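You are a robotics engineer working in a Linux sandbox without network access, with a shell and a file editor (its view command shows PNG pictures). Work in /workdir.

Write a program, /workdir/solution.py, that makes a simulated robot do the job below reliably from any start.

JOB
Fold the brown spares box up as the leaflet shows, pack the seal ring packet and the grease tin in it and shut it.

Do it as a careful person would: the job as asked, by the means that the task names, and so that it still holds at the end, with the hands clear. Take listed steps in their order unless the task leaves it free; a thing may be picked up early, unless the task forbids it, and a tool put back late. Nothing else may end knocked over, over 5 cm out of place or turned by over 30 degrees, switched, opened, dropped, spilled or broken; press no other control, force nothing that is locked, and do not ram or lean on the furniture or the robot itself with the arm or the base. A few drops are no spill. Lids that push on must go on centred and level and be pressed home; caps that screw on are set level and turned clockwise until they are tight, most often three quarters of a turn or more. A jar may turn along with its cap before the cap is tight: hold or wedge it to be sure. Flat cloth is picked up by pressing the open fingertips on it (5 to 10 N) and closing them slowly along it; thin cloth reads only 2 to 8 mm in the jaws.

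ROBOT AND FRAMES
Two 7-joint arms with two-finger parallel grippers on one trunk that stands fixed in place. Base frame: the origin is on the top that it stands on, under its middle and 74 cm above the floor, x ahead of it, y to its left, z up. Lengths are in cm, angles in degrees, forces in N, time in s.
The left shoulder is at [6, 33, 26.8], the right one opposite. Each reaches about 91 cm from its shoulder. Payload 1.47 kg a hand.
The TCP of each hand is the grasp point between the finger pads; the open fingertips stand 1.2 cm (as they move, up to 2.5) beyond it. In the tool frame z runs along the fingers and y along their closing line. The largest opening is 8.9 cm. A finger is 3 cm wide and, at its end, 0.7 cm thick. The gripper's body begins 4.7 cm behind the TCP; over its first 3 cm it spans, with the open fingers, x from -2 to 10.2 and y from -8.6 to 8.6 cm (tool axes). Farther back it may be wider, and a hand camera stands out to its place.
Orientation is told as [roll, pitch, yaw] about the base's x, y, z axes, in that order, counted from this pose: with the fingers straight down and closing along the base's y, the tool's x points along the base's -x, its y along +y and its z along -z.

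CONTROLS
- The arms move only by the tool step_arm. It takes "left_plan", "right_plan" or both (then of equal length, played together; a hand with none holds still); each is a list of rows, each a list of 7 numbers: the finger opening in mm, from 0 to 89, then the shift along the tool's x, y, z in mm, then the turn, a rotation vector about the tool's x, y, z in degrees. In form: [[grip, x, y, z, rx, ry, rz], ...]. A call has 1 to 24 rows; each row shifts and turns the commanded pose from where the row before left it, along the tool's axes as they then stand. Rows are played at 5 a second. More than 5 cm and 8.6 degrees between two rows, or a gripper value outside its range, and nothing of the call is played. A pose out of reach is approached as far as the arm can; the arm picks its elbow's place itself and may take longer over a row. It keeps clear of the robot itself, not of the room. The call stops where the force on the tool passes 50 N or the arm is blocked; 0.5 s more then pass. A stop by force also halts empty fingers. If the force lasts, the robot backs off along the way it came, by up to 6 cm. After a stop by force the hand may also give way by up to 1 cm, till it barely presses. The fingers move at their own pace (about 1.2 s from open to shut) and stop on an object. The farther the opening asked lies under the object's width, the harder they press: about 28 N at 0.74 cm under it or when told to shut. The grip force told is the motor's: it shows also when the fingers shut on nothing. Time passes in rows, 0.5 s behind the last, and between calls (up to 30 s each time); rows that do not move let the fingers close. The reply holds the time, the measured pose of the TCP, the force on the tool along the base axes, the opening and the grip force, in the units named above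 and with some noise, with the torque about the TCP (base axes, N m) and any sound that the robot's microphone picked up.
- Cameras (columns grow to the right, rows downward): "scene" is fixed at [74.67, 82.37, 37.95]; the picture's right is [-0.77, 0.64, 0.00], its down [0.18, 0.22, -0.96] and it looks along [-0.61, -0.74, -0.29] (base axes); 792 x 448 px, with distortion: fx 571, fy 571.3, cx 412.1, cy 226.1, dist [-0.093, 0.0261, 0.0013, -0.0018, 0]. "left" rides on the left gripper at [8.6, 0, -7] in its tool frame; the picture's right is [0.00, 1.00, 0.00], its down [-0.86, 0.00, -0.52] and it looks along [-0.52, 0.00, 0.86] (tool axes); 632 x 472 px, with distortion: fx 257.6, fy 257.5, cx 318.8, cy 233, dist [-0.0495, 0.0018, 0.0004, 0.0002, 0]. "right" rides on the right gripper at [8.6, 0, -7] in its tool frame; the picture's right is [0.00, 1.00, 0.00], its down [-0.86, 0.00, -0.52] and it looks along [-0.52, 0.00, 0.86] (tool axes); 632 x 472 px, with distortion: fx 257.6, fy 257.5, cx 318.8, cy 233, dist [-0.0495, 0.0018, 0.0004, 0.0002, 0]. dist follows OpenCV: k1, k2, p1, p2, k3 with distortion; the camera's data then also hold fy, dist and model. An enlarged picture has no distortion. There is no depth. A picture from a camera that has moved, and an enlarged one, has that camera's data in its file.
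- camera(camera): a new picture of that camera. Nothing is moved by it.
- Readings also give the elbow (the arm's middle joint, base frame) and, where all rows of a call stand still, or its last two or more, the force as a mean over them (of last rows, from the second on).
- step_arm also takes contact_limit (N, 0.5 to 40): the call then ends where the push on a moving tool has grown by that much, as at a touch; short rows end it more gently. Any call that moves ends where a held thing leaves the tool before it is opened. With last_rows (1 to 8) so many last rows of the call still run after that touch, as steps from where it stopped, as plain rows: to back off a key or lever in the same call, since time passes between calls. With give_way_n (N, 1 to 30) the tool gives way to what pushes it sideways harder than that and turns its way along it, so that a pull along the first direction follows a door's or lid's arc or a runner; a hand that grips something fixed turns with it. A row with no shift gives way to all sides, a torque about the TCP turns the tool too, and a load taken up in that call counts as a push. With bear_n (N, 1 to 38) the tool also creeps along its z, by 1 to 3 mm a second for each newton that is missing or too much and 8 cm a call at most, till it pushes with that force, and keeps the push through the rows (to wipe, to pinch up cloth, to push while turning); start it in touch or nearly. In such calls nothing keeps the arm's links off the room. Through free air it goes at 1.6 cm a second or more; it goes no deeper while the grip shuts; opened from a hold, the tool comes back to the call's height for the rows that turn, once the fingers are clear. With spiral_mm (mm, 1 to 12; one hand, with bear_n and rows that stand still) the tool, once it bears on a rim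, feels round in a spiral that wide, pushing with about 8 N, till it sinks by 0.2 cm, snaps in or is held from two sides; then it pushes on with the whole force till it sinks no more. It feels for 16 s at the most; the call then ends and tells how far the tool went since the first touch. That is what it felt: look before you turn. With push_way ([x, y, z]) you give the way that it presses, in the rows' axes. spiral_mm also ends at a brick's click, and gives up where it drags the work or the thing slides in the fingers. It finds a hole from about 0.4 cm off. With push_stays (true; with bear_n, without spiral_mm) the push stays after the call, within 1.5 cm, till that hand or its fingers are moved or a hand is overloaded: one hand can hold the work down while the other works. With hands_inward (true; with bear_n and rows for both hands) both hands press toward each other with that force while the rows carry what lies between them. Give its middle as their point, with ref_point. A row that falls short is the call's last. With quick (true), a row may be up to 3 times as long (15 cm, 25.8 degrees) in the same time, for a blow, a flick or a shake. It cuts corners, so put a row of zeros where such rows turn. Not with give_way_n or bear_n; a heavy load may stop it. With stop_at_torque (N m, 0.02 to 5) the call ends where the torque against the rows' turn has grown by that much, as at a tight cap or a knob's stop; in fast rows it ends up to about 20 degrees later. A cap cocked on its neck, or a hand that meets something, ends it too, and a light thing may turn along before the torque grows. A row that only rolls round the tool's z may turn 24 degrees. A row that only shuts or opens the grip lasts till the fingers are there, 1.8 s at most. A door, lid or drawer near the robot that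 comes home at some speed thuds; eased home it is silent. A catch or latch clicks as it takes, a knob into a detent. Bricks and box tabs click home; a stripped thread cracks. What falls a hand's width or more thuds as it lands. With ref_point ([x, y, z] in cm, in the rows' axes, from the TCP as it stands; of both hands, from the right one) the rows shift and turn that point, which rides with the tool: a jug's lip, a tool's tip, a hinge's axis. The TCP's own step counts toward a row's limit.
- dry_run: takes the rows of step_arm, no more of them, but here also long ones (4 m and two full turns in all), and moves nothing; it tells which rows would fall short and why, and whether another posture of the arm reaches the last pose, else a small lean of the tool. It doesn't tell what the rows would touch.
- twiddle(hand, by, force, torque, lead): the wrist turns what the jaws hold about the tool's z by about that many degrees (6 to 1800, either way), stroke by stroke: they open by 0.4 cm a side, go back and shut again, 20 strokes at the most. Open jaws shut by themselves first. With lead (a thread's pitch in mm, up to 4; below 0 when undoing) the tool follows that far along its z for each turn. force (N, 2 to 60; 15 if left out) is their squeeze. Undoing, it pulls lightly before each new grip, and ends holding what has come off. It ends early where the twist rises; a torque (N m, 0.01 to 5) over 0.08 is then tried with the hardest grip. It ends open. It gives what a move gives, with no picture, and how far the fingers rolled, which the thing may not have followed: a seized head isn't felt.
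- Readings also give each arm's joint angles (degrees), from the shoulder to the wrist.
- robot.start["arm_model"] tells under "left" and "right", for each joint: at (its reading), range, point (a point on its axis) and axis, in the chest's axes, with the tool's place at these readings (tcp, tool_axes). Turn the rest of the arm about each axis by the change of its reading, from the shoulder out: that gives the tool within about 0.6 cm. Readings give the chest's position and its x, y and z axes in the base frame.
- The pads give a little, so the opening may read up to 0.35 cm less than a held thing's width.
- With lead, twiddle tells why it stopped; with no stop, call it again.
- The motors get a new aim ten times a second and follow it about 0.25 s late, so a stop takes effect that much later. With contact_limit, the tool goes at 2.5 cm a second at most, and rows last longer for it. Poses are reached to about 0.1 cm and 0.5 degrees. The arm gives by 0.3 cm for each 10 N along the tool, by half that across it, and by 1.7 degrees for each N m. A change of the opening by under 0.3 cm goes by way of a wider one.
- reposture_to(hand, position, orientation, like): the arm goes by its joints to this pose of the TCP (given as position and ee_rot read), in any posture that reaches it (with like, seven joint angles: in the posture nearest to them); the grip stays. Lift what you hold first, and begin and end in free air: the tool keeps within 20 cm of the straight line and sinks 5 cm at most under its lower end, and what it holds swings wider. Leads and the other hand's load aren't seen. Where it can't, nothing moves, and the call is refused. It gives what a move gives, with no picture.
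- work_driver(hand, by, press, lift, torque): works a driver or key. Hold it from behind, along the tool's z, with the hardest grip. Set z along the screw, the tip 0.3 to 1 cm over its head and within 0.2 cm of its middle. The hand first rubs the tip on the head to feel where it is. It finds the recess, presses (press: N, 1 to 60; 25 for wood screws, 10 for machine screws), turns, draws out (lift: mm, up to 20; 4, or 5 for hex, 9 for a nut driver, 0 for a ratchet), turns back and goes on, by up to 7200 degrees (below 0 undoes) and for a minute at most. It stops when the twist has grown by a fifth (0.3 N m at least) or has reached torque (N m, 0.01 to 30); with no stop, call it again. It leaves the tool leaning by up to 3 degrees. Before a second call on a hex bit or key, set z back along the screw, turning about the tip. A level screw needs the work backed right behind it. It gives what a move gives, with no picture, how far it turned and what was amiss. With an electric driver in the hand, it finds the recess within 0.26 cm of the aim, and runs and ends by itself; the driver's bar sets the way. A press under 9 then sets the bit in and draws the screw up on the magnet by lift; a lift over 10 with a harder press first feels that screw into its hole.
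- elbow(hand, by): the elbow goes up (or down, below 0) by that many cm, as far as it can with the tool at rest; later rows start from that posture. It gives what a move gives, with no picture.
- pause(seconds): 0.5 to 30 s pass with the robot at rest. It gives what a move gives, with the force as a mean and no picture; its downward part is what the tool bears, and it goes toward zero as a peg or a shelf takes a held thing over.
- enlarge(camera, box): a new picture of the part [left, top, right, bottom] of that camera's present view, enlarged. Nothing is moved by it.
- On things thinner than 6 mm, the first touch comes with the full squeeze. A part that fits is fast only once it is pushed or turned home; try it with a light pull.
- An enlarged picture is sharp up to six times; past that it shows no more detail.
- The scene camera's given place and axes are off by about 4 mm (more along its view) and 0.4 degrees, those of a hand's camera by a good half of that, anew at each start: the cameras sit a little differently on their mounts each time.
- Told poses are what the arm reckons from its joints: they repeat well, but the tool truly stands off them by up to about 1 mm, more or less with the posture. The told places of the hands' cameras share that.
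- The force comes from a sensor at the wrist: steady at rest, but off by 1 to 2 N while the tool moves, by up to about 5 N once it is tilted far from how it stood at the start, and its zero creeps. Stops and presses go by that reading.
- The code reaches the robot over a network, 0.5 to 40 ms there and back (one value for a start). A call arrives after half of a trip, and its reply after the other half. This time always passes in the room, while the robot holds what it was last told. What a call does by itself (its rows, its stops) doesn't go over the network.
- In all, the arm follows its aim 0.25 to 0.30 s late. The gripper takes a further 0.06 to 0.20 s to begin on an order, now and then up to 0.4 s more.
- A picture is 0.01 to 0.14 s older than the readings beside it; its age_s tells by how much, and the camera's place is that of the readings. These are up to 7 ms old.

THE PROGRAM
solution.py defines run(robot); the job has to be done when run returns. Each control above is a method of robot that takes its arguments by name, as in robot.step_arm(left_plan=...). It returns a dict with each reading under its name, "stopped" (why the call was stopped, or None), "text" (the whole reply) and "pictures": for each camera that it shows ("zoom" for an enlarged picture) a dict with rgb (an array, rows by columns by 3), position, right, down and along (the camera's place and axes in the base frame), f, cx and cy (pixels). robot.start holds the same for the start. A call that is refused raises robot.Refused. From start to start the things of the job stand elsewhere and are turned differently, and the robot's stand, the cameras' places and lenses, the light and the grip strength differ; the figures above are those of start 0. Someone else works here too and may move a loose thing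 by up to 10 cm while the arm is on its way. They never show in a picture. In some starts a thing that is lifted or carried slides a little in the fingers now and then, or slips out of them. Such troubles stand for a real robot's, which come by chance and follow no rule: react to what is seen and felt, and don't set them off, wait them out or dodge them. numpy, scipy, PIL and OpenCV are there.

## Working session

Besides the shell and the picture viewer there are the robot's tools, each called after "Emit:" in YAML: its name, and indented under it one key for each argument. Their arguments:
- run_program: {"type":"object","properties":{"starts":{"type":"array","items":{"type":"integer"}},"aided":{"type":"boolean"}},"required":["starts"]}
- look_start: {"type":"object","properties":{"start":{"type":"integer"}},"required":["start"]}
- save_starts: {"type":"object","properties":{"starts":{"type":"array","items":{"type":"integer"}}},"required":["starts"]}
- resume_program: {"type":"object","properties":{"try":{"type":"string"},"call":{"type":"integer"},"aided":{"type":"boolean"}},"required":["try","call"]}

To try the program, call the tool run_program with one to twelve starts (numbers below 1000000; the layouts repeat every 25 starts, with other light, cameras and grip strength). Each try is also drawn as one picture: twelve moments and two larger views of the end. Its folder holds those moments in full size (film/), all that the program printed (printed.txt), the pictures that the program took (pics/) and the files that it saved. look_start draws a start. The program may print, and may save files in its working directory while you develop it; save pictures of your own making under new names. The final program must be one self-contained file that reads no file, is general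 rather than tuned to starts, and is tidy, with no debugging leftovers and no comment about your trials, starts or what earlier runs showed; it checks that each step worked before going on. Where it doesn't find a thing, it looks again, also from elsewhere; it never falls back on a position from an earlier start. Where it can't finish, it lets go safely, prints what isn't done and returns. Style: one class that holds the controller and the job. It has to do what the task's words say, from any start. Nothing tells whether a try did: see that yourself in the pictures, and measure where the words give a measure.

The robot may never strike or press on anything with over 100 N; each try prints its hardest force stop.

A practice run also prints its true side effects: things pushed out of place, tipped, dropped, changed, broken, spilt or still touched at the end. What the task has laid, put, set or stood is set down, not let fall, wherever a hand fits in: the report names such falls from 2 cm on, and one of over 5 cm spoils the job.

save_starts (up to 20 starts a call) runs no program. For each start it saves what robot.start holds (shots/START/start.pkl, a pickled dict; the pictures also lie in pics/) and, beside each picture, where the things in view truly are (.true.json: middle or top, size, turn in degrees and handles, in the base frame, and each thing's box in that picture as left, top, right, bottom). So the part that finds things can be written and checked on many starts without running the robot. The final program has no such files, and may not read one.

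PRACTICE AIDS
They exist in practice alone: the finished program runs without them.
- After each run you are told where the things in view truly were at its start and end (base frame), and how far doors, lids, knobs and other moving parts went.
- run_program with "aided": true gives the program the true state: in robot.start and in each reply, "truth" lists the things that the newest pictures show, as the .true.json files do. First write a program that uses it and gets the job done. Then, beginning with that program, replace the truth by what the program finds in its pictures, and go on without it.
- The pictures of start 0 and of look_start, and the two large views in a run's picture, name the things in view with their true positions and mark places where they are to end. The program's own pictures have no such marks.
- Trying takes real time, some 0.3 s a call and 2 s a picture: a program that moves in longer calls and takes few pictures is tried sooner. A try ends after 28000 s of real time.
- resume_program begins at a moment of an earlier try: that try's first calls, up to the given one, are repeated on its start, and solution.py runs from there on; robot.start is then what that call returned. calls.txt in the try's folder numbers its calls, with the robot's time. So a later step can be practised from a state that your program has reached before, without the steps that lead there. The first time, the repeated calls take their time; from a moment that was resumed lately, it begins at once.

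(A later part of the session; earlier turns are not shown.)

```bash
cd /workdir && cat src/e_vis.py; cat dev/dbg.py
```

```text
    # ---- Seeing ----

    def picture(self, hand):
        """A hand camera's view: per pixel, the evidence for card, table and each item, and none where the robot is."""
        shot = self.robot.camera(camera=hand)['pictures'][hand]
        view = SimpleNamespace(position=np.array(shot['position']), mount=self.mount[hand],
                               axes=np.array([shot['right'], shot['down'], shot['along']]),
                               focus=np.array([shot['f'], shot.get('fy', shot['f'])]),
                               centre=np.array([shot['cx'], shot['cy']]), seen=np.ones(shot['rgb'].shape[:2], bool))
        log = np.log(cv2.GaussianBlur(shot['rgb'].astype('f'), (0, 0), .8) + 4)
        log -= self.white.setdefault(hand, white_of(log))
        lens = np.r_[np.c_[np.diag(view.focus), view.centre], [Z]]
        red, green, blue = cv2.split(cv2.undistort(log, lens, np.array(shot.get('dist', np.zeros(5)), float)))
        warmth, greenness, window = red - blue, green - (red + blue) / 2, np.ones((7, 7))
        warm, cold = np.minimum(cv2.dilate(warmth, window), .48), cv2.erode(warmth, window)
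        card = np.clip((warmth - np.minimum((warm + cold) / 2, .31)) / np.maximum((warm - cold) / 2, .08), -1, 1)
        card[(warm < .34) | (green < -1.6) | (abs(greenness - .07) > .13)] = -1
        table = (abs(warmth + .39) < .2) & (abs(greenness) < .075) & (green > -1.6)
        tin = (greenness > .11) & (warmth < .15) & (green > -1.6)
        coloured = table | tin | (card > 0) | (warm > .34) & (cold < -.2)
        view.seen[405:] = False
        view.seen = view.seen & (silhouette(view, self.robot_discs(view)) == 0) | coloured
        evidence = {'card': card, 'table': table * 2. - 1, 'grease tin': tin * 2. - 1,
                    'seal ring packet': np.where(coloured, -1, green > -.6)}
        view.evidence = {kind: (values * view.seen).astype('f') for kind, values in evidence.items()}
        return self.without_leaflet(view)

    def robot_discs(self, view):
        """The outlines of the robot's balls and feet as a camera sees them."""
        discs = [slab(ring(FLANGE + .5, 16) + self.arm[hand].foot, 1.5) for hand in HANDS]
        for *centre, radius in np.concatenate([POLE_BALLS] + [self.body(hand, radii=RADII) for hand in HANDS]):
            ray, radius = centre - view.position, radius + .7
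            if length(ray) > radius + 1 and ray @ view.axes[2] > .25 * length(ray):
                across = np.linalg.svd(ray[None])[2][1:]
                discs.append(centre + ring(radius / np.sqrt(1 - (radius / length(ray)) ** 2), 12) @ across)
        return discs

    def without_leaflet(self, view):
        """The view without the evidence that the leaflet's paper and drawings would give for the packet and for card."""
        if self.leaflet is not None:
            board = silhouette(view, [at_height(placed(LEAFLET, self.leaflet), LEAFLET[:, 1] * LEAFLET_SLOPE)]) > 0
            patches, _ = ndimage.label(view.evidence['card'] > 0)
            view.evidence['card'][board & ~np.isin(patches, patches[~board])] = -1
            view.evidence['seal ring packet'][board] = 0
        return view

    def look(self, yaws=(0, 180), places=(-7, 22), height=29, pitch=15):
        """Brings both hand cameras over the box, or over places along it, and returns their views."""
        out = max(0, 21 - self.place[0])
        self.engage([[Way(yaw, [tool(np.array([out + u - 6.5 * cos(yaw), v, height]), yaw, (-pitch * cos(yaw), 0), 89)])
                      for u in offsets for yaw in yaws] for v, offsets in zip(places, ((-2, 3, 8), (3, 8)))])
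        return [self.picture(hand) for hand in HANDS]

    def box_solids(self, place, angles):
        frames, (axes, origin) = panel_frames(angles), self.frame(place)
        return [(slab(panel.outline, CARD) @ frames[name][0].T + frames[name][1]) @ axes.T + origin
                for name, panel in PANELS.items()]

    def fit_box(self, views, creases):
        """The box's place, its lean and the angles of the named creases that fit the views best.

        What the views don't show stays as it is expected."""
        creases = dict.fromkeys(SEESAW * ('back wall' in self.creased) + creases)
        start = np.r_[self.place, [self.angle[name] for name in creases]]
        steps = np.r_[1, 1, 2, np.full(len(creases), 8)]

        def state(values):
            return values[:3], {**self.angle, **dict(zip(creases, np.clip(values[3:], 0, 130)))}

        def score(values):
            return support(views, 'card', self.box_solids(*state(values))) - 15 * abs((values - start) / steps).sum()

        values = np.r_[climb(lambda first: score(np.r_[first, start[3:]]), start[:3], steps[:3], 1), start[3:]]
        span = min(2, len(creases))
        for index in range(3, len(values) - span + 1):
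            values = max([values] + [np.r_[values[:index], angles, values[index + span:]]
                                     for angles in product(range(0, 105, 15), repeat=span)], key=score)
        return state(climb(score, values, steps, 4))

    def agreement(self, views):
        """The share of the box's expected outline that is seen as card, less the share that is seen as something else."""
        solids = self.box_solids(self.place, self.angle)
        inside = np.concatenate([view.evidence['card'][silhouette(view, solids) > 0] for view in views])
        return inside.sum() / (abs(inside).sum() + 300)

    def survey(self):
        """Finds the blank, the table and the leaflet; the blank seen from two sides shows how the cameras sit."""
        for height in (34, 42):
            views = self.look((180,), (-20, 20), height, 35) + self.look((0,), (-20, 20), height)
            outlines = [panel.outline for panel in PANELS.values()]
            share, place = best_match(from_above(views, 'card', CARD), outlines, [], range(-90, 270, 5))
            if share > .6:
                break
        else:
            raise RuntimeError('no flat box blank is in sight')

        def score(values):
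            self.mount['left'][:], self.mount['right'][:] = values[3:6], values[6:]
            solids = self.box_solids(values[:3], self.angle)
            return support(views, 'card', solids) - 100 * (values[3:] ** 2).sum()

        values = climb(score, np.r_[place, np.zeros(6)], np.r_[.4, .4, 1, np.full(6, .2)], 3)
        score(values)
        self.place, self.mirror = values[:3], np.sign(cos(values[2]))
        blank = covered(self.box_solids(self.place, self.angle))
        bare = from_above(views, 'table', 0)
        table = ndimage.binary_opening(bare > 0, iterations=3)
        patches, _ = ndimage.label(table | ndimage.binary_dilation(blank, iterations=4))
        top = GRID[table & (patches == patches[cells(self.place)])]
        self.table = ((GRID >= top.min(0)) & (GRID <= top.max(0))).all(-1)
        paper = np.where(ndimage.binary_dilation(blank), -1, -bare) * self.table
        share, place = best_match(paper, [band(0, 3, 21, 21)], [band(-2, 3, 26, 26)], range(0, 360, 2))
        self.leaflet = place if share > .25 else None
        self.find_items([self.without_leaflet(view) for view in views])
        items = covered([placed(ITEMS[name] * 1.6, place) for name, place in self.items.items() if place is not None])
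        self.bare = ndimage.binary_closing(table | blank | items, iterations=2)
        beside = self.table.any(1, keepdims=True) & (abs(GRID[..., 1]) > 40)
        self.unknown = ndimage.binary_opening(~self.bare, iterations=5) & beside

    def inspect(self, creases):
        """Measures where the box and the items are, how the box leans and how far the named creases are folded."""
        for height in (29, 40, 34):
            self.retreat()
            with suppress(RuntimeError, self.robot.Refused):
                views = self.look(height=height)
                self.place, self.angle = self.fit_box(views, creases)
                if self.agreement(views) > .75:
                    return self.find_items(views)
        raise RuntimeError('the box is not in sight')

    def find_item(self, views, name):
        """The item's place in these views, or None."""
        outline = ITEMS[name]
        turns = range(0, 180, 10) if len(outline) == 4 else [0]
        evidence = from_above(views, name, ITEM_HEIGHT) * self.table
        share, place = best_match(evidence, [outline], [outline * 1.4], turns)
        if share < .6:
            return None
        return climb(lambda at: support(views, name, [slab(placed(outline, at), ITEM_HEIGHT)]), place, (.4, .4, 4), 3)

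    def find_items(self, views):
        """Notes where the items are seen. One that may be hidden keeps its place, unless bare table is seen there."""
        for view, name in product(views, ITEMS):
            hidden = silhouette(view, self.box_solids(self.place, self.angle)[1:]) > 0
            view.evidence[name][hidden & (view.evidence[name] < 0)] = 0
        for name, before in self.items.items():
            place = self.find_item(views, name)
            if place is not None:
                self.items[name] = place
                self.packed.discard(name)
                if self.locked and abs(self.in_box_frame(place)[:2]).max() < 7:
                    self.packed.add(name)
            elif before is not None and name not in self.packed:
                if from_above(views, 'table', 0)[covered([placed(ITEMS[name], before)])].mean() > .4:
                    self.items[name] = None

    def undisturbed(self, step):
        """Whether a glance shows the box, and the item to be taken, where they were; if not, they are found anew."""
        views, before = [self.picture(hand) for hand in HANDS], self.items.get(step.item)
        if (abs(self.fit_box(views, ())[0] - self.place) > (1.5, 1.5, 5)).any():
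            self.inspect(step.creases)
            return False
        if not step.item:
            return True
        self.find_items(views)
        return not step.done() and self.items[step.item] is not None and length((self.items[step.item] - before)[:2]) < .7


import pickle, time, base64, zlib, builtins, traceback
np.set_printoptions(precision=1, suppress=True, linewidth=200)
def print(*a):
    with open('log.txt', 'a') as f: builtins.print(*a, file=f)
def short(n): return {'flap':'FL','front wall':'FW','far wing':'fG','near wing':'nG'}.get(n) or ''.join(w[0] if w in('far','near') else w[0].upper() for w in n.split())
KEEP='white mount place mirror angle creased locked clicks items packed leaflet table unknown bare'.split()
class Counting:
    def __init__(s, robot, n): s.r, s.n, s.truth, s.shots = robot, n, {}, []; s.start, s.Refused = robot.start, robot.Refused
    def __getattr__(s, name):
        def call(**kw):
            s.n += 1
            try: r = getattr(s.r, name)(**kw)
            except s.Refused as e: s.n -= 1; print('   refused', s.n, kw.get('hand'), np.round(kw.get('like',0)), str(e)[:70]); raise
            t = r.get('truth') or []
            for x in (t.get('things') if isinstance(t, dict) else t): s.truth[x['name'].replace('brown spares box', '').strip() or 'box'] = x
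            if r.get('stopped') and kw.get('contact_limit') != 3: print('   STOP', s.n, name, r['stopped'][:110], *[h[0] + str(np.array(r[h + '_contact_force'])) + 'z%.1f' % r[h + '_position'][2] for h in HANDS])
            if 'short' in r['text']: print('   SHORT', s.n, [l[-75:] for l in r['text'].split('\n') if 'short' in l][:1])
            for l in r['text'].split('\n'):
                if 'heard' in l: print('   ', l)
            if name == 'camera': s.shots.append(r['pictures'][kw['camera']])
            return r
        return call
class Dbg(BoxPacker):
    def __init__(s, robot):
        st = pickle.loads(zlib.decompress(base64.b64decode(STATE))) if STATE else None
        r = Counting(robot, st['n'] if st else 0)
        if st: r.start = {**st['start'], **st['reading'], **{k:v for k,v in robot.start.items() if k!='arm_model'}}
        BoxPacker.__init__(s, r); s.inside = False; s.t0=time.time()
        if st: s.__dict__.update({k:v for k,v in st['state'].items() if v is not None})
        s.resumed = bool(st)
        if st and 'creased' not in st['state']:
            s.creased = {n for n in PANELS if s.angle[n] > 60}; s.robot.truth = st['truth']; s.angle.update(s.true_angles())
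    def true_angles(s):
        T = s.robot.truth; m = {'far': 'right', 'near': 'left'} if s.mirror > 0 else {'far': 'left', 'near': 'right'}
        name = lambda n: ' '.join(m.get(w, {'wing': 'lid wing', 'flap': 'lid flap'}.get(w, w)) for w in n.split())
        A = {n: T[name(n)]['now'] for n in PANELS if name(n) in T}; A['base'] = T.get('box', {}).get('tilt', 0)
        if 'back wall' in A: A['back wall'] -= A['base']
        return A if T else {}
    def true_place(s):
        T = s.robot.truth
        if 'back wall' not in T: return np.full(3, np.nan)
        a = heading(T['back wall']['axis']); a = (a + 90) % 360 - 90
        return np.r_[placed(np.array([[0, -9.65]]), np.r_[T['back wall']['pivot'][:2], a])[0], a]
    def report(s):
        A = s.true_angles(); T = s.robot.truth; old = getattr(s, 'old', {})
        show = [n for n in PANELS if (abs(A.get(n, s.angle[n]) - old.get(n, (0,0))[0]) > 3 or abs(s.angle[n] - old.get(n, (0,0))[1]) > 6)]
        s.old = {**old, **{n: (A.get(n, s.angle[n]), s.angle[n]) for n in show}}
        items = [n[0] + ('?' if p is None else str(p[:2] - T[n]['centre'][:2])) for n, p in s.items.items() if p is None or n in T and length(p[:2] - T[n]['centre'][:2]) > .5]
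        print('  #%d t%.0f' % (s.robot.n, s.reading['t']), s.place, 'err', s.place - s.true_place(), ' '.join('%s=%.0f/%.0f' % (short(n), s.angle[n], A.get(n, np.nan)) for n in show), *items)
        keep = lambda d: {k: v for k, v in d.items() if k not in ('pictures', 'truth')}
        open('s%d.st' % s.robot.n, 'wb').write(base64.b64encode(zlib.compress(pickle.dumps(dict(n=s.robot.n, start=keep(s.robot.start), reading=keep(s.reading), truth=T, state={k: getattr(s, k, None) for k in KEEP})))))
    def survey(s):
        if s.resumed: return s.white or s.inspect(())
        BoxPacker.survey(s); print('table', GRID[s.table].min(0), GRID[s.table].max(0), 'leaflet', s.leaflet, list(s.items.values())); s.report()
    def inspect(s, *a):
        s.inside = False; prior = pickle.loads(pickle.dumps({k: getattr(s, k, None) for k in KEEP}))
        try: BoxPacker.inspect(s, *a)
        finally:
            s.report()
            shots=[{**x,'rgb':cv2.imencode('.jpg',x['rgb'],[cv2.IMWRITE_JPEG_QUALITY,97,cv2.IMWRITE_JPEG_SAMPLING_FACTOR,cv2.IMWRITE_JPEG_SAMPLING_FACTOR_444])[1]} for x in s.robot.shots[-2:]]; s.robot.shots.clear()
            open('v%d.vw' % s.robot.n, 'wb').write(zlib.compress(pickle.dumps(dict(prior=prior, creases=a, shots=shots, angles=s.true_angles(), place=s.true_place()))))
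    def attempt(s, step, may_move):
        s.count = getattr(s, 'count', Counter()); s.count[step.label] += 1
        if step.label == UNTIL or str(s.count.total() - 1) == UNTIL or s.count[step.label] > (12 if 'move' in step.label else 3): raise SystemExit
        print(step.label.upper()); s.label = step.label; BoxPacker.attempt(s, step, may_move)
    def fit_box(s, *a):
        r = BoxPacker.fit_box(s, *a); s.fits = getattr(s, 'fits', [])[:3] + [r[0]]; return r
    def plan(s, *a):
        r = BoxPacker.plan(s, *a); s.last_room = r[0]; return r
    def better_place(s, step, room):
        t = time.time(); p = BoxPacker.better_place(s, step, room); print('  room %.1f -> ' % room, p, '%.1f %.0fs' % (s.last_room, time.time() - t)); return p
    def undisturbed(s, step):
        n, p, b = s.robot.n + 2, s.place, s.items.get(step.item); s.fits = []; r = BoxPacker.undisturbed(s, step); a = s.items.get(step.item)
        if not r: print('  disturbed', n, s.fits[0] - p, *([a if a is None else a - b] if step.item else []))
        return r
    def descend(s, parts, step):
        print('  room %.1f' % s.last_room, [(p.hand[0], p.style[0] if isinstance(p.style,tuple) and callable(p.style[-1]) else p.style) for p in parts]); r = BoxPacker.descend(s, parts, step); s.inside = r; s.seen = s.true_angles()
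        return r
    def move(s, paths, *a, **kw):
        try: return BoxPacker.move(s, paths, *a, **kw)
        finally:
            if s.inside:
                A = s.true_angles(); ch = [n for n in A if abs(A[n] - s.seen.get(n, 0)) > 2]; s.seen.update({n: A[n] for n in ch})
                print('     .', s.robot.n, *[h[0] + str(s.force(h)) for h in HANDS if h in paths or length(s.force(h)) > 2], *['g%.1f' % s.measured(h).g for h in paths if s.measured(h).g > 1], ' '.join('%s=%.0f' % (short(n), A[n]) for n in ch), s.true_place() - s.place if A else '')
def run(robot):
    b = Dbg(robot)
    try: b.run()
    except SystemExit: pass
    except Exception: print(traceback.format_exc()[-900:])
    print('END t%.0f real %.0f cpu %.0f'%(b.reading['t'],time.time()-b.t0,time.process_time()))
```

```bash
cd /workdir && bash dev/l 060_start0 | cut -c1-220 | head -90
```

```text
table [-38. -42.5] [31.5 79.5] leaflet [-10.5 22. 90.] [array([23.2, -24.5, 147.]), array([13.3, -19.1, 0.])]
  #17 t23 [18.2 13.9 12.2] err [-0.1 0. 0.2] 
RAISE THE SIDES
  room 2.8 [(l, (4, 180, -15)), (r, (4, 0, 0))]
  #52 t101 [18.2 13.8 12.2] err [-0. -0. 0.2] fS=52/52 nS=54/52
FOLD THE FAR SIDE
  room 2.8 [(l, (7.5, 180, 0)), (r)]
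  #79 t151 [18.1 13.7 13.1] err [0. -0.1 0.3] fS=79/78
FOLD THE NEAR SIDE
  room 2.4 [(r, (4, 0, 0)), (l)]
  #106 t195 [18.1 13.8 12.9] err [-0.1 -0. 0.2] nS=79/77 nBE=0/-9
FOLD THE NEAR FRONT EAR
  room -9.0 -> [24.5 18. 0.] -9.0 16s
MOVE THE BOX
  room 2.1 [(r), (l)]
  #127 t235 [24.1 15.6 12.8] err [0. 0. 0.1] nBE=0/-39
MOVE THE BOX
  room 2.8 [(r), (l)]
  #149 t268 [24.2 15.7 12.2] err [0.1 0. 0.2] 
MOVE THE BOX
  room 2.8 [(l), (r)]
  #170 t298 [24.3 15.8 11.6] err [0.1 -0.1 0.1] nBE=0/-45
MOVE THE BOX
  room 2.8 [(r), (l)]
  #191 t325 [24.6 15.9 11.9] err [0. -0.1 0.3] 
MOVE THE BOX
  room 2.8 [(l), (r)]
  #216 t361 [24.6 16. 10.] err [0.1 0. 0.3] nBE=0/-50
MOVE THE BOX
  room 2.8 [(l), (r)]
  #240 t399 [24.5 15.8 10.6] err [0.2 -0.2 0.2] 
MOVE THE BOX
  room 2.8 [(l), (r)]
  #264 t440 [24.8 16. 10.5] err [-0. -0. 0.1] 
MOVE THE BOX
  room 2.8 [(r), (l)]
  #285 t464 [24.4 15.9 9.5] err [0. 0.1 0.3] 
MOVE THE BOX
  room 2.8 [(r), (l)]
  #309 t499 [24.6 16. 10.5] err [0.1 -0. 0.1] 
Trying to fold the near front ear: could not move the box.
  #313 t502 [24.6 15.9 10.5] err [0. -0.1 0.1] 
FOLD THE NEAR FRONT EAR
  room 2.1 [(r, (((8.0), 0), 0, 315)), (l)]
  #336 t541 [24.6 16. 10.5] err [-0.1 -0. 0.1] nS=83/83 nFE=84/84
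FOLD THE FAR FRONT EAR
  room 2.8 [(l, (((12.0), (-12.0)), 0, 0)), (r)]
  #365 t586 [24.6 15.8 10.5] err [0. -0.1 0.1] fS=76/75 fFE=84/83
FOLD THE FAR BACK EAR
  room 2.8 [(l, (((16.0), 0), 0, 45)), (r)]
  #390 t629 [24.6 15.8 10.6] err [0.1 -0.1 0.2] fS=72/72 fBE=96/93
FOLD THE NEAR BACK EAR
  room -9.0 -> [24.5 -6. 0.] 2.2 2s
SET THE SEAL RING PACKET ASIDE
  room -0.5 [(r, array([-9.6, -50.4, -100.6])), (l)]
  #414 t680 [24.6 15.8 10.6] err [0.1 -0.1 0.2] 
SET THE GREASE TIN ASIDE
  room 1.2 [(r, array([-23.5, -29.5, -100.6])), (l)]
  #441 t723 [24.6 15.8 10.6] err [0.1 -0.1 0.2] 
MOVE THE BOX
  room 2.8 [(r), (l)]
  #466 t758 [24.3 -6.2 0.] err [-0.2 -0.1 0.] fS=72/78 nS=83/78 nBE=0/-44
  room 2.2 [(r, (((4.0), (12.0)), 0, 90)), (l)]
   STOP 476 step_arm stopped in row 2 (right hand): the force on the tool changed by as much as was asked; the commanded pose now l l[-0.4 0.9 0.1]z6.3 r[-0.6 0.2 1.]z6.9
  #484 t784 [24.4 -6.2 0.] err [-0.2 -0.1 0.] nS=86/83 nBE=81/-44
  room 2.8 [(r, ((0, 0), 0, 90)), (l)]
  #513 t828 [24.5 -6.2 0.1] err [-0.1 -0. 0.1] nBE=123/-44
SQUARE THE SIDES
  room 2.6 [(r, (-4, 0, 0)), (l, (-4, 0, 0))]
  #536 t882 [24.6 -6.1 1.5] err [0.1 -0. 0.4] fS=80/78
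ROLL THE FRONT WALL OVER
  room 2.7 [(r, (5, 0, 15)), (l)]
  #576 t954 [24.6 -6.1 0.6] err [0.3 -0. 0.6] FW=90/90 WT=90/75 IW=90/104 fS=92/88 fFE=90/90 nS=86/88 nFE=90/90
LOCK THE FRONT WALL
  room 2.8 [(l, 0), (r)]
    heard: click, click
  #597 t983 [24.5 -6.1 0.5] err [0.2 -0.1 0.5] WT=90/81 IW=90/98
FOLD THE BACK WALL UP
  room 2.8 [(r, (25, -90)), (l)]
  #661 t1069 [24.8 -6.3 2.] err [0.3 -0.1 0.9] BW=29/29 nBE=123/-53
LAY THE LID OPEN
  room 2.9 [(r), (l)]
  #685 t1116 [24.9 -6.4 2.1] err [0.4 -0.1 1.] BW=0/1
RAISE THE WINGS
  room 2.8 [(l, (23.5, 0, 0)), (r, (23.5, 0, 0))]
  #718 t1181 [26.6 -6.4 3.4] err [0.4 -0.1 1.1] fG=57/57 nG=8/1
RAISE THE WINGS
  room -9.0 -> [24.5 -6. 0.] 2.8 1s
MOVE THE BOX
  room 2.7 [(r), (l)]
```

```bash
cd /workdir && bash dev/s 060_start20 "ROLL" 1 40 | cut -c1-200; bash dev/s 060_start2 "ROLL" 1 40 | cut -c1-200
```

```text
ROLL THE FRONT WALL OVER
  room 2.5 [(r, (5, 0, 15)), (l)]
265 l[-0.1 0.5 0.] g31.7 [0.2 0. 0.2]
266 l[-0.4 0.2 -0.2] g2.9 fS=89 [0. 0. 0.2]
267 l[-0.2 -0.2 -0.6] r[0.3 0.2 0.1] g2.9 BW=-5 fS=84 B=5 [0. 0. 0.2]
268 r[-0.4 -1. 0.] [0.1 0. 0.2]
269 l[-0.5 6.1 -0.4] r[-0.9 -6.8 1.] [0.1 0.3 0.2]
270 l[0. 4.8 -0.7] r[-0.7 -4.7 0.7] [0.1 0.3 0.2]
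271 l[0.6 1.3 -1.2] r[-0.7 -1.5 0.5] g2.9 FW=85 WT=7 IW=6 BW=0 fS=89 fFE=89 nFE=88 B=0 [0. 0. -0.3]
272 l[-2.6 2.3 0.4] r[8. -3.3 16.8] FW=91 WT=18 IW=72 fFE=92 nFE=93 [-0.3 0.5 -1.5]
273 l[-0.2 0.4 -0.5] r[6.6 -0.8 16.7] g40.6 WT=25 IW=67 [-0.4 0.5 -1.5]
274 l[-0.1 -0.2 -0.3] r[5.2 0.3 16.1] WT=28 fS=87 fFE=90 [-0.4 0.5 -1.5]
275 l[0.2 0. 0.5] r[5.4 0.3 15.8] [-0.4 0.5 -1.5]
276 l[-5.4 3.9 13.5] r[5.3 0.4 15.5] [-0.4 0.5 -1.5]
277 l[-3.8 3.1 12.7] r[5.3 0.4 15.5] [-0.4 0.5 -1.5]
278 l[-4.8 0.9 15.6] r[5.3 0.5 15.5] [-0.4 0.5 -1.5]
279 l[-1.8 1.6 13.8] r[5.2 0.5 15.4] [-0.4 0.5 -1.5]
280 l[-1.8 1.6 14.] r[-0.3 3. 3.5] g60.5 FW=85 IW=74 fS=80 nFE=88 [-0.4 0.5 -1.5]
281 l[-1.5 1.1 13.5] r[-1.4 5.7 4.9] g56.0 FW=88 WT=19 IW=98 [-0.4 0.5 -1.5]
282 l[-0.7 -2.1 11.2] r[1.6 2.6 2.7] g47.7 WT=24 IW=102 fS=83 [-0.4 0.4 -1.5]
283 l[-0.4 -2.1 10.8] r[-2. 1. 8.5] g39.0 IW=106 [-0.4 0.4 -1.5]
284 l[-0.5 -2.4 10.8] r[-6.2 -0.6 22.3] g36.8 WT=31 IW=110 [-0.4 0.4 -1.5]
Trying to roll the front wall over: an ear is in the way.
  #293 t496 [26.1 -4.8 -6.6] err [-0.1 -0. 0.3] FW=46/52 WT=75/14 IW=2/60
ROLL THE FRONT WALL OVER
  room -0.2 -> [24.5 3. -6.] 2.1 6s
```

```bash
cd /workdir && bash dev/s 060_start0 "MOVE THE" 1 12 | cut -c1-200; bash dev/s 060_start0 "MOVE THE" 2 12 | cut -c1-200;  bash dev/s 060_start0 "FOLD THE NEAR SIDE" 1 16 | cut -c1-200; cat dev/pc; ls runs/060_start0/pics | sed -n 20,50p | tr '\n' ' '
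```

```text
MOVE THE BOX
  room 2.1 [(r), (l)]
115 r[-0.2 0.2 0.2] g31.6 [0.1 0. -0.2]
116 r[-0.4 -0. -0.2] g2.8 fS=89 [0.1 0.1 -0.2]
117 r[-0.4 -0.5 0.] g3.1 BW=-2 nBE=-95 [6.5 4.1 -12.3]
118 r[0.1 -0.1 -0.2] g42.0 fS=78 nBE=-39 [6. 1.8 -0.2]
119 r[-0.1 0. -0.1] g42.0 [6. 1.8 -0.2]
  #127 t235 [24.1 15.6 12.8] err [0. 0. 0.1] nBE=0/-39
MOVE THE BOX
  room 2.8 [(r), (l)]
137 r[-0.1 0.3 -0.3] g31.9 [-0. -0. -0.1]
138 r[-0.4 0.2 0.1] g2.8 fS=90 nBE=-36 [-0. -0. -0.1]
139 r[-0.6 -0.1 0.] g3.1 nBE=-95 [0.4 2.2 -12.2]
140 r[0.1 -0.2 -0.2] g42.0 fS=78 nBE=-42 [-0. 0. -0.7]
141 r[-0.1 0. -0.2] g42.0 [-0. 0. -0.7]
  #149 t268 [24.2 15.7 12.2] err [0.1 0. 0.2] 
FOLD THE NEAR SIDE
  room 2.4 [(r, (4, 0, 0)), (l)]
91 l[0.3 0.3 0.4] [-0. 0.1 -0.3]
92 l[-0.1 2.6 9.5] [-0. 0.1 -0.3]
93 l[0.1 2.5 15.2] [-0. 0.1 -0.3]
94 l[-1.5 0.5 15.6] [-0. 0.1 -0.3]
95 l[-0.6 1.2 15.4] r[-4.2 -2.1 2.6] nS=132 nBE=-20 [0. 0.1 -0.5]
97 l[-0.6 1. 15.6] r[0.1 -0.6 -0.2] nS=77 nBE=-9 [0. 0.1 -0.5]
  #106 t195 [18.1 13.8 12.9] err [-0.1 -0. 0.2] nS=79/77 nBE=0/-9
#!/usr/bin/env python3
# dev/pc run cols width call...  -> /tmp/a.png of the pictures taken by those calls
import sys,glob,re; sys.path.insert(0,'/workdir/dev'); from vis import mont
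d=glob.glob('/workdir/runs/'+sys.argv[1]+'*')[0]
calls=[int(l.split()[0]) for l in open(d+'/calls.txt') if l.split()[-1]=='camera']
pics=sorted(glob.glob(d+'/pics/*.png'),key=lambda f:int(re.findall(r'(\d+)_[a-z]+\.png',f)[0]))
m=dict(zip(calls[::-1],pics[::-1])); mont([m[int(c)] for c in sys.argv[4:]],'/tmp/a.png',int(sys.argv[2]),int(sys.argv[3]))
037_left.png 038_right.json 038_right.png 067_left.json 067_left.png 068_right.json 068_right.png 076_left.json 076_left.png 077_right.json 077_right.png 079_left.json 079_left.png 080_right.json 080_right.png 1001_left.json 1001_left.png 1002_right.json 1002_right.png 1006_left.json 1006_left.png 1007_right.json 1007_right.png 100_left.json 100_left.png 1012_left.json 1012_left.png 1013_right.json 1013_right.png 1015_left.json 1015_left.png 
```

View /workdir/runs/060_start0/film.png

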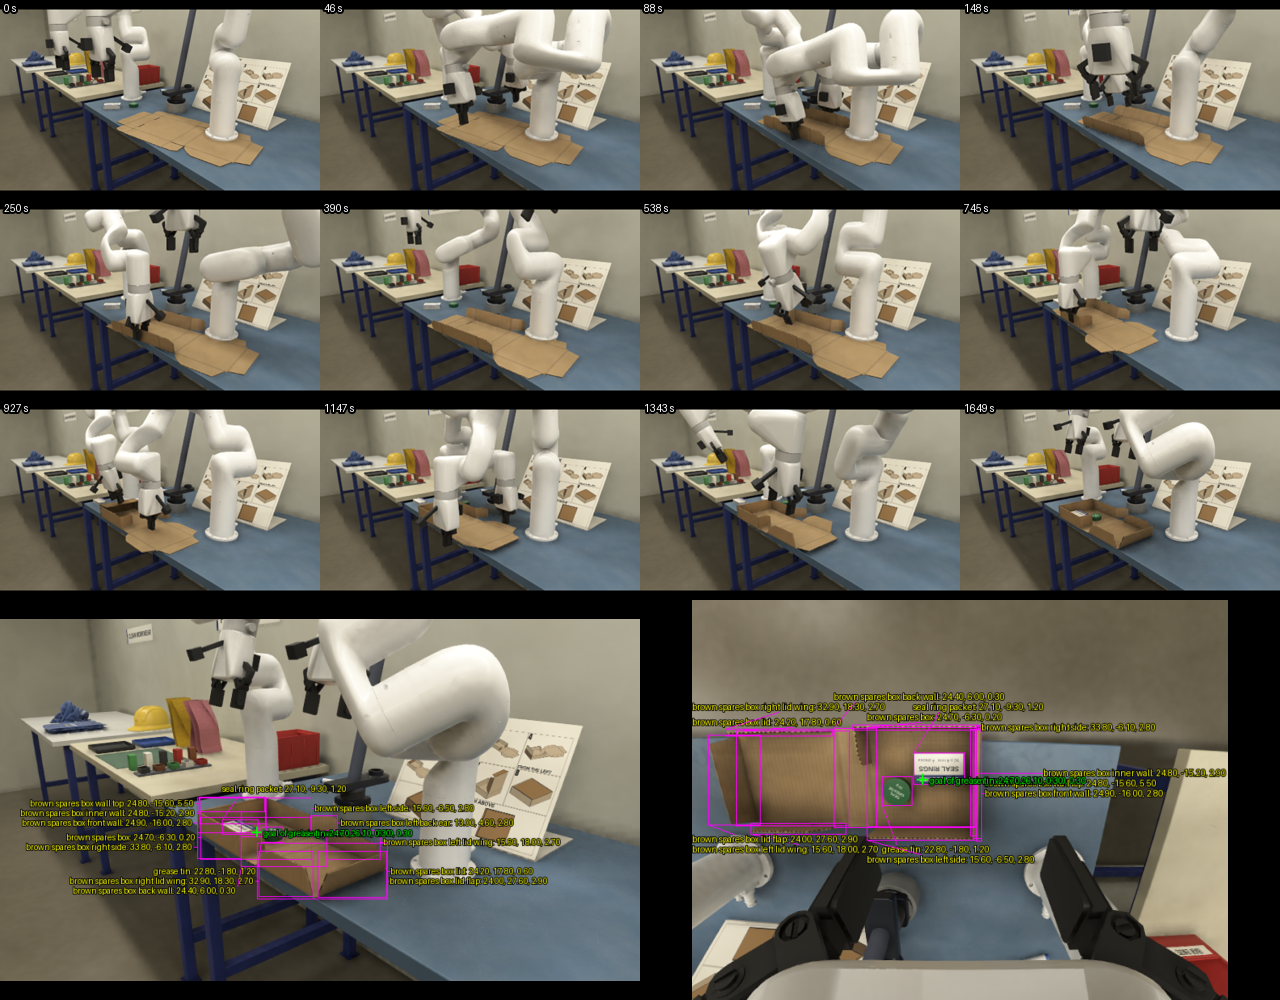

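```bash
cd /workdir && for r in 060_start0 060_start4 060_start2 059_start6; do echo == $r; bash dev/l $r v | awk '/^ROLL/{n++} n>=1' | awk '/FW=8[0-9] |FW=9[0-9] /{p=1} p{print; c++} c>=17{exit}' | cut -c1-130; done; ls dev
```

```text
== 060_start0
     . 552 l[0. 1.4 0.] r[0.1 -0.8 0.4] g3.1 FW=86 WT=7 IW=6 BW=-0 fS=90 fFE=89 nFE=89 nBE=-43 B=0 [-0.2 0. -0.9]
     . 553 l[-2.1 0.3 -1.4] r[2.6 -0.6 5.3] FW=90 WT=78 IW=12 nS=87 nFE=98 nBE=-45 [-0.3 0.1 -1.5]
     . 554 l[0.6 -0.4 0.2] r[2. 0.3 5.7] g40.9 [-0.3 0.1 -1.5]
     . 555 l[-0.1 -0.7 0.5] r[1.6 0.2 5.7] [-0.3 0.1 -1.5]
     . 556 l[-0.5 -0.2 5.6] r[1.3 0.4 5.7] [-0.3 0.1 -1.5]
     . 557 l[-1.4 0.7 13.6] r[1.5 0.5 5.2] [-0.3 0.1 -1.5]
     . 558 l[-1.5 0.8 13.5] r[-1.2 1.2 2.8] g59.9 FW=85 WT=86 IW=9 nFE=90 [-0.3 0.1 -1.5]
     . 559 l[-1.6 0.6 13.6] r[-2.5 1.6 6.1] g55.7 WT=91 IW=22 [-0.3 0.1 -1.5]
     . 560 l[-1.5 0.2 13.5] r[-0.9 1. 5.7] g46.8 WT=88 IW=32 [-0.3 0.1 -1.5]
     . 561 l[-1.4 0.1 13.6] r[-0.7 2.2 3.9] g39.2 FW=87 IW=40 [-0.3 0.1 -1.5]
     . 562 l[-1.6 0.1 13.8] r[0.1 1.4 3.9] g35.6 WT=96 IW=45 [-0.3 0.1 -1.5]
     . 563 l[-1.1 0. 13.4] r[0.3 2.3 2.6] g35.6 IW=56 [-0.3 0.1 -1.5]
     . 564 l[-0.9 -1.3 12.9] r[-0.8 2.9 1.] g24.4 WT=92 IW=70 [-0.3 0. -1.5]
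     . 565 l[-0.4 -2.5 12.2] r[-0.3 0.1 7.1] g14.3 FW=89 WT=71 IW=102 [-0.3 -0.1 -1.5]
     . 566 l[-0.5 -1.2 12.8] r[-1.9 -3.1 9.8] g9.5 IW=108 [-0.3 0. -1.5]
  #576 t954 [24.6 -6.1 0.6] err [0.3 -0. 0.6] FW=90/90 WT=90/75 IW=90/104 fS=92/88 fFE=90/90 nS=86/88 nFE=90/90
LOCK THE FRONT WALL
== 060_start4
     . 301 l[-0.2 1.4 -0.8] r[0.2 -1.7 0.6] g2.9 FW=84 WT=10 IW=6 BW=0 fS=90 fFE=89 nFE=88 B=0 [0.1 -0. 0.5]
     . 302 l[-2.9 1.9 -0.3] r[7.1 -0.4 13.9] FW=90 WT=23 IW=67 nFE=93 [-0.3 0.2 -1.2]
     . 303 l[-0.1 0.1 -0.5] r[4.5 -0.1 13.3] g42.9 WT=26 IW=64 fS=83 fFE=92 [-0.4 0.2 -1.2]
     . 304 l[-1.1 0.3 -1.4] r[4.5 0.7 12.4] WT=28 [-0.4 0.2 -1.2]
     . 305 l[-1.8 0.4 4.4] r[4.5 0.6 12.1] [-0.4 0.2 -1.2]
     . 306 l[-3.4 1. 11.5] r[4.4 0.7 12.2] [-0.4 0.2 -1.2]
     . 307 l[-1.8 2.2 14.8] r[4.4 0.8 12.2] [-0.4 0.2 -1.2]
     . 308 l[-0.6 1.3 14.6] r[4.4 0.6 11.9] [-0.4 0.2 -1.2]
     . 309 l[-0.5 1.4 14.6] r[0.3 2.9 4.] g60.8 FW=85 IW=71 fS=80 fFE=89 nFE=89 [-0.4 0.2 -1.2]
     . 310 l[-0.5 1.4 14.6] r[0.3 2.9 4.7] g56.0 FW=88 WT=21 IW=95 [-0.4 0.2 -1.2]
     . 311 l[-0.5 1.4 14.5] r[-0.5 3.1 7.5] g48.0 IW=100 fS=82 [-0.4 0.2 -1.2]
     . 312 l[-0.5 1.3 14.4] r[-0.9 2.8 11.2] g40.0 WT=24 IW=103 [-0.4 0.2 -1.2]
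     . 313 l[-0.6 1.2 14.3] r[-2.7 2.4 21.] g38.4 WT=31 IW=108 [-0.4 0.2 -1.2]
Trying to roll the front wall over: an ear is in the way.
  #324 t575 [27.1 -2.1 -0.8] err [0.3 0. 0.4] FW=47/52 WT=56/14 IW=19/60
ROLL THE FRONT WALL OVER
  room 2.8 [(r, (5, 0, 15)), (l)]
== 060_start2
     . 345 l[-2.7 2.4 -0.3] r[7.3 -0.9 14.3] FW=90 WT=18 IW=72 nFE=93 [-0.3 0.2 -1.2]
     . 346 l[-0.1 0.1 -0.5] r[6.1 -0.7 15.4] g38.8 WT=22 IW=69 [-0.3 0.2 -1.2]
     . 347 l[-0.3 -0. 0.] r[4.3 0.2 13.7] WT=27 fS=86 [-0.4 0.2 -1.2]
     . 348 l[-0.8 -0.1 3.1] r[4.3 -0. 13.2] [-0.4 0.2 -1.2]
     . 349 l[-1.8 0.1 10.8] r[4.4 0.2 12.9] [-0.4 0.2 -1.2]
     . 350 l[-2.5 0.5 14.9] r[4.2 0.3 12.6] [-0.4 0.2 -1.2]
     . 351 l[-0.8 0.4 14.8] r[4.4 0.4 12.2] [-0.4 0.2 -1.2]
     . 352 l[-1. 0.5 14.9] r[-0.1 2.6 3.8] g60.8 FW=85 IW=73 fS=80 nFE=88 [-0.4 0.2 -1.2]
     . 353 l[-0.9 0.6 14.7] r[-1.3 4.6 11.8] g56.8 FW=87 WT=14 IW=95 [-0.4 0.2 -1.2]
     . 354 l[-0.9 0.4 14.7] r[0.9 4.4 3.] g47.6 WT=21 IW=102 fS=83 [-0.4 0.2 -1.2]
     . 355 l[-1. 0.6 14.7] r[-0.4 1.5 7.7] g39.2 IW=106 [-0.4 0.2 -1.2]
     . 356 l[-0.9 0.3 14.6] r[0.2 0.2 10.5] g36.0 WT=31 IW=109 nS=84 [-0.4 0.2 -1.2]
   STOP 357 step_arm stopped in row 3 (right hand): the held thing left the tool; the commanded pose is now the measured one l[-0.
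   STOP 358 step_arm stopped in row 4 (right hand): the held thing left the tool; the commanded pose is now the measured one l[0.1
     . 359 r[-0.2 1.1 2.9] g35.6 IW=115 fS=86 [-0.6 -0.3 -0.7]
     . 359 r[-0.2 1.1 2.9] g35.6 [-0.6 -0.3 -0.7]
     . 359 r[-0.2 1.1 2.9] g35.6 [-0.6 -0.3 -0.7]
== 059_start6
     . 268 l[-0.1 1.4 -1.4] r[0. -1.4 0.5] g2.9 FW=85 WT=8 IW=6 BW=0 fS=90 fFE=89 nFE=88 B=0 [-0. -0. -0.1]
     . 269 l[-2.7 0.8 -1.2] r[5.1 0.2 8.7] FW=91 WT=76 IW=12 fFE=92 nS=86 nFE=121 [-0.3 0.2 -1.3]
     . 270 l[0.3 -0.5 -0.9] r[3. 1. 7.8] g48.8 WT=80 IW=10 nFE=116 [-0.4 0.2 -1.9]
     . 271 l[0.4 0.2 0.2] r[2.9 0.7 7.6] [-0.4 0.2 -1.9]
     . 272 l[-0.8 -0.3 2.2] r[3. 0.6 7.5] [-0.5 0.2 -1.9]
     . 273 l[-1.7 1. 9.1] r[3.2 0.6 7.4] [-0.5 0.2 -1.9]
     . 274 l[-0.6 1.6 15.1] r[3.1 0.7 7.3] [-0.5 0.2 -1.9]
     . 275 l[-0.3 1.4 14.9] r[-0.2 2.4 2.9] g60.8 FW=81 WT=88 fFE=89 nFE=102 [-0.5 0.2 -1.9]
     . 276 l[-0.3 1.3 14.8] r[-2.3 3.9 12.6] g56.9 IW=23 [-0.5 0.2 -1.9]
     . 277 l[-0.4 1.5 14.8] r[-2.3 2. 14.5] g39.6 FW=85 WT=50 IW=79 fS=87 nFE=97 [-0.4 0.2 -1.9]
   STOP 278 step_arm stopped in row 3 (right hand): the held thing left the tool; the commanded pose is now the measured one l[0.1
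     . 279 r[0.1 0.5 1.9] g35.3 FW=88 WT=67 nFE=89 [-0.5 0.2 -1.9]
     . 279 r[0.1 0.5 1.9] g35.3 [-0.5 0.2 -1.9]
     . 280 r[0.7 1.3 0.7] g35.3 WT=70 [-0.5 -0.2 -1.9]
     . 281 r[0.7 -0.6 -0.3] g20.0 WT=74 IW=94 [-0.5 0.2 -1.3]
     . 282 r[0.6 0.2 -0.1] g9.5 IW=108 [-0.6 0.1 -0.7]
     . 283 r[0.8 0.2 -0.2] g9.5 [-0.6 0.1 -0.7]
base.py
c
cal.py
cal2.py
dbg.py
e1.py
e2.py
e3.py
e4.py
e5.py
e6.py
e7.py
e8.py
e9.py
ed.py
flow.py
fold.py
hm.py
hz.py
kin.py
l
mk
mot.py
ov.py
pc
plan.py
s
start.py
tv.py
vis.py
vw.py
```

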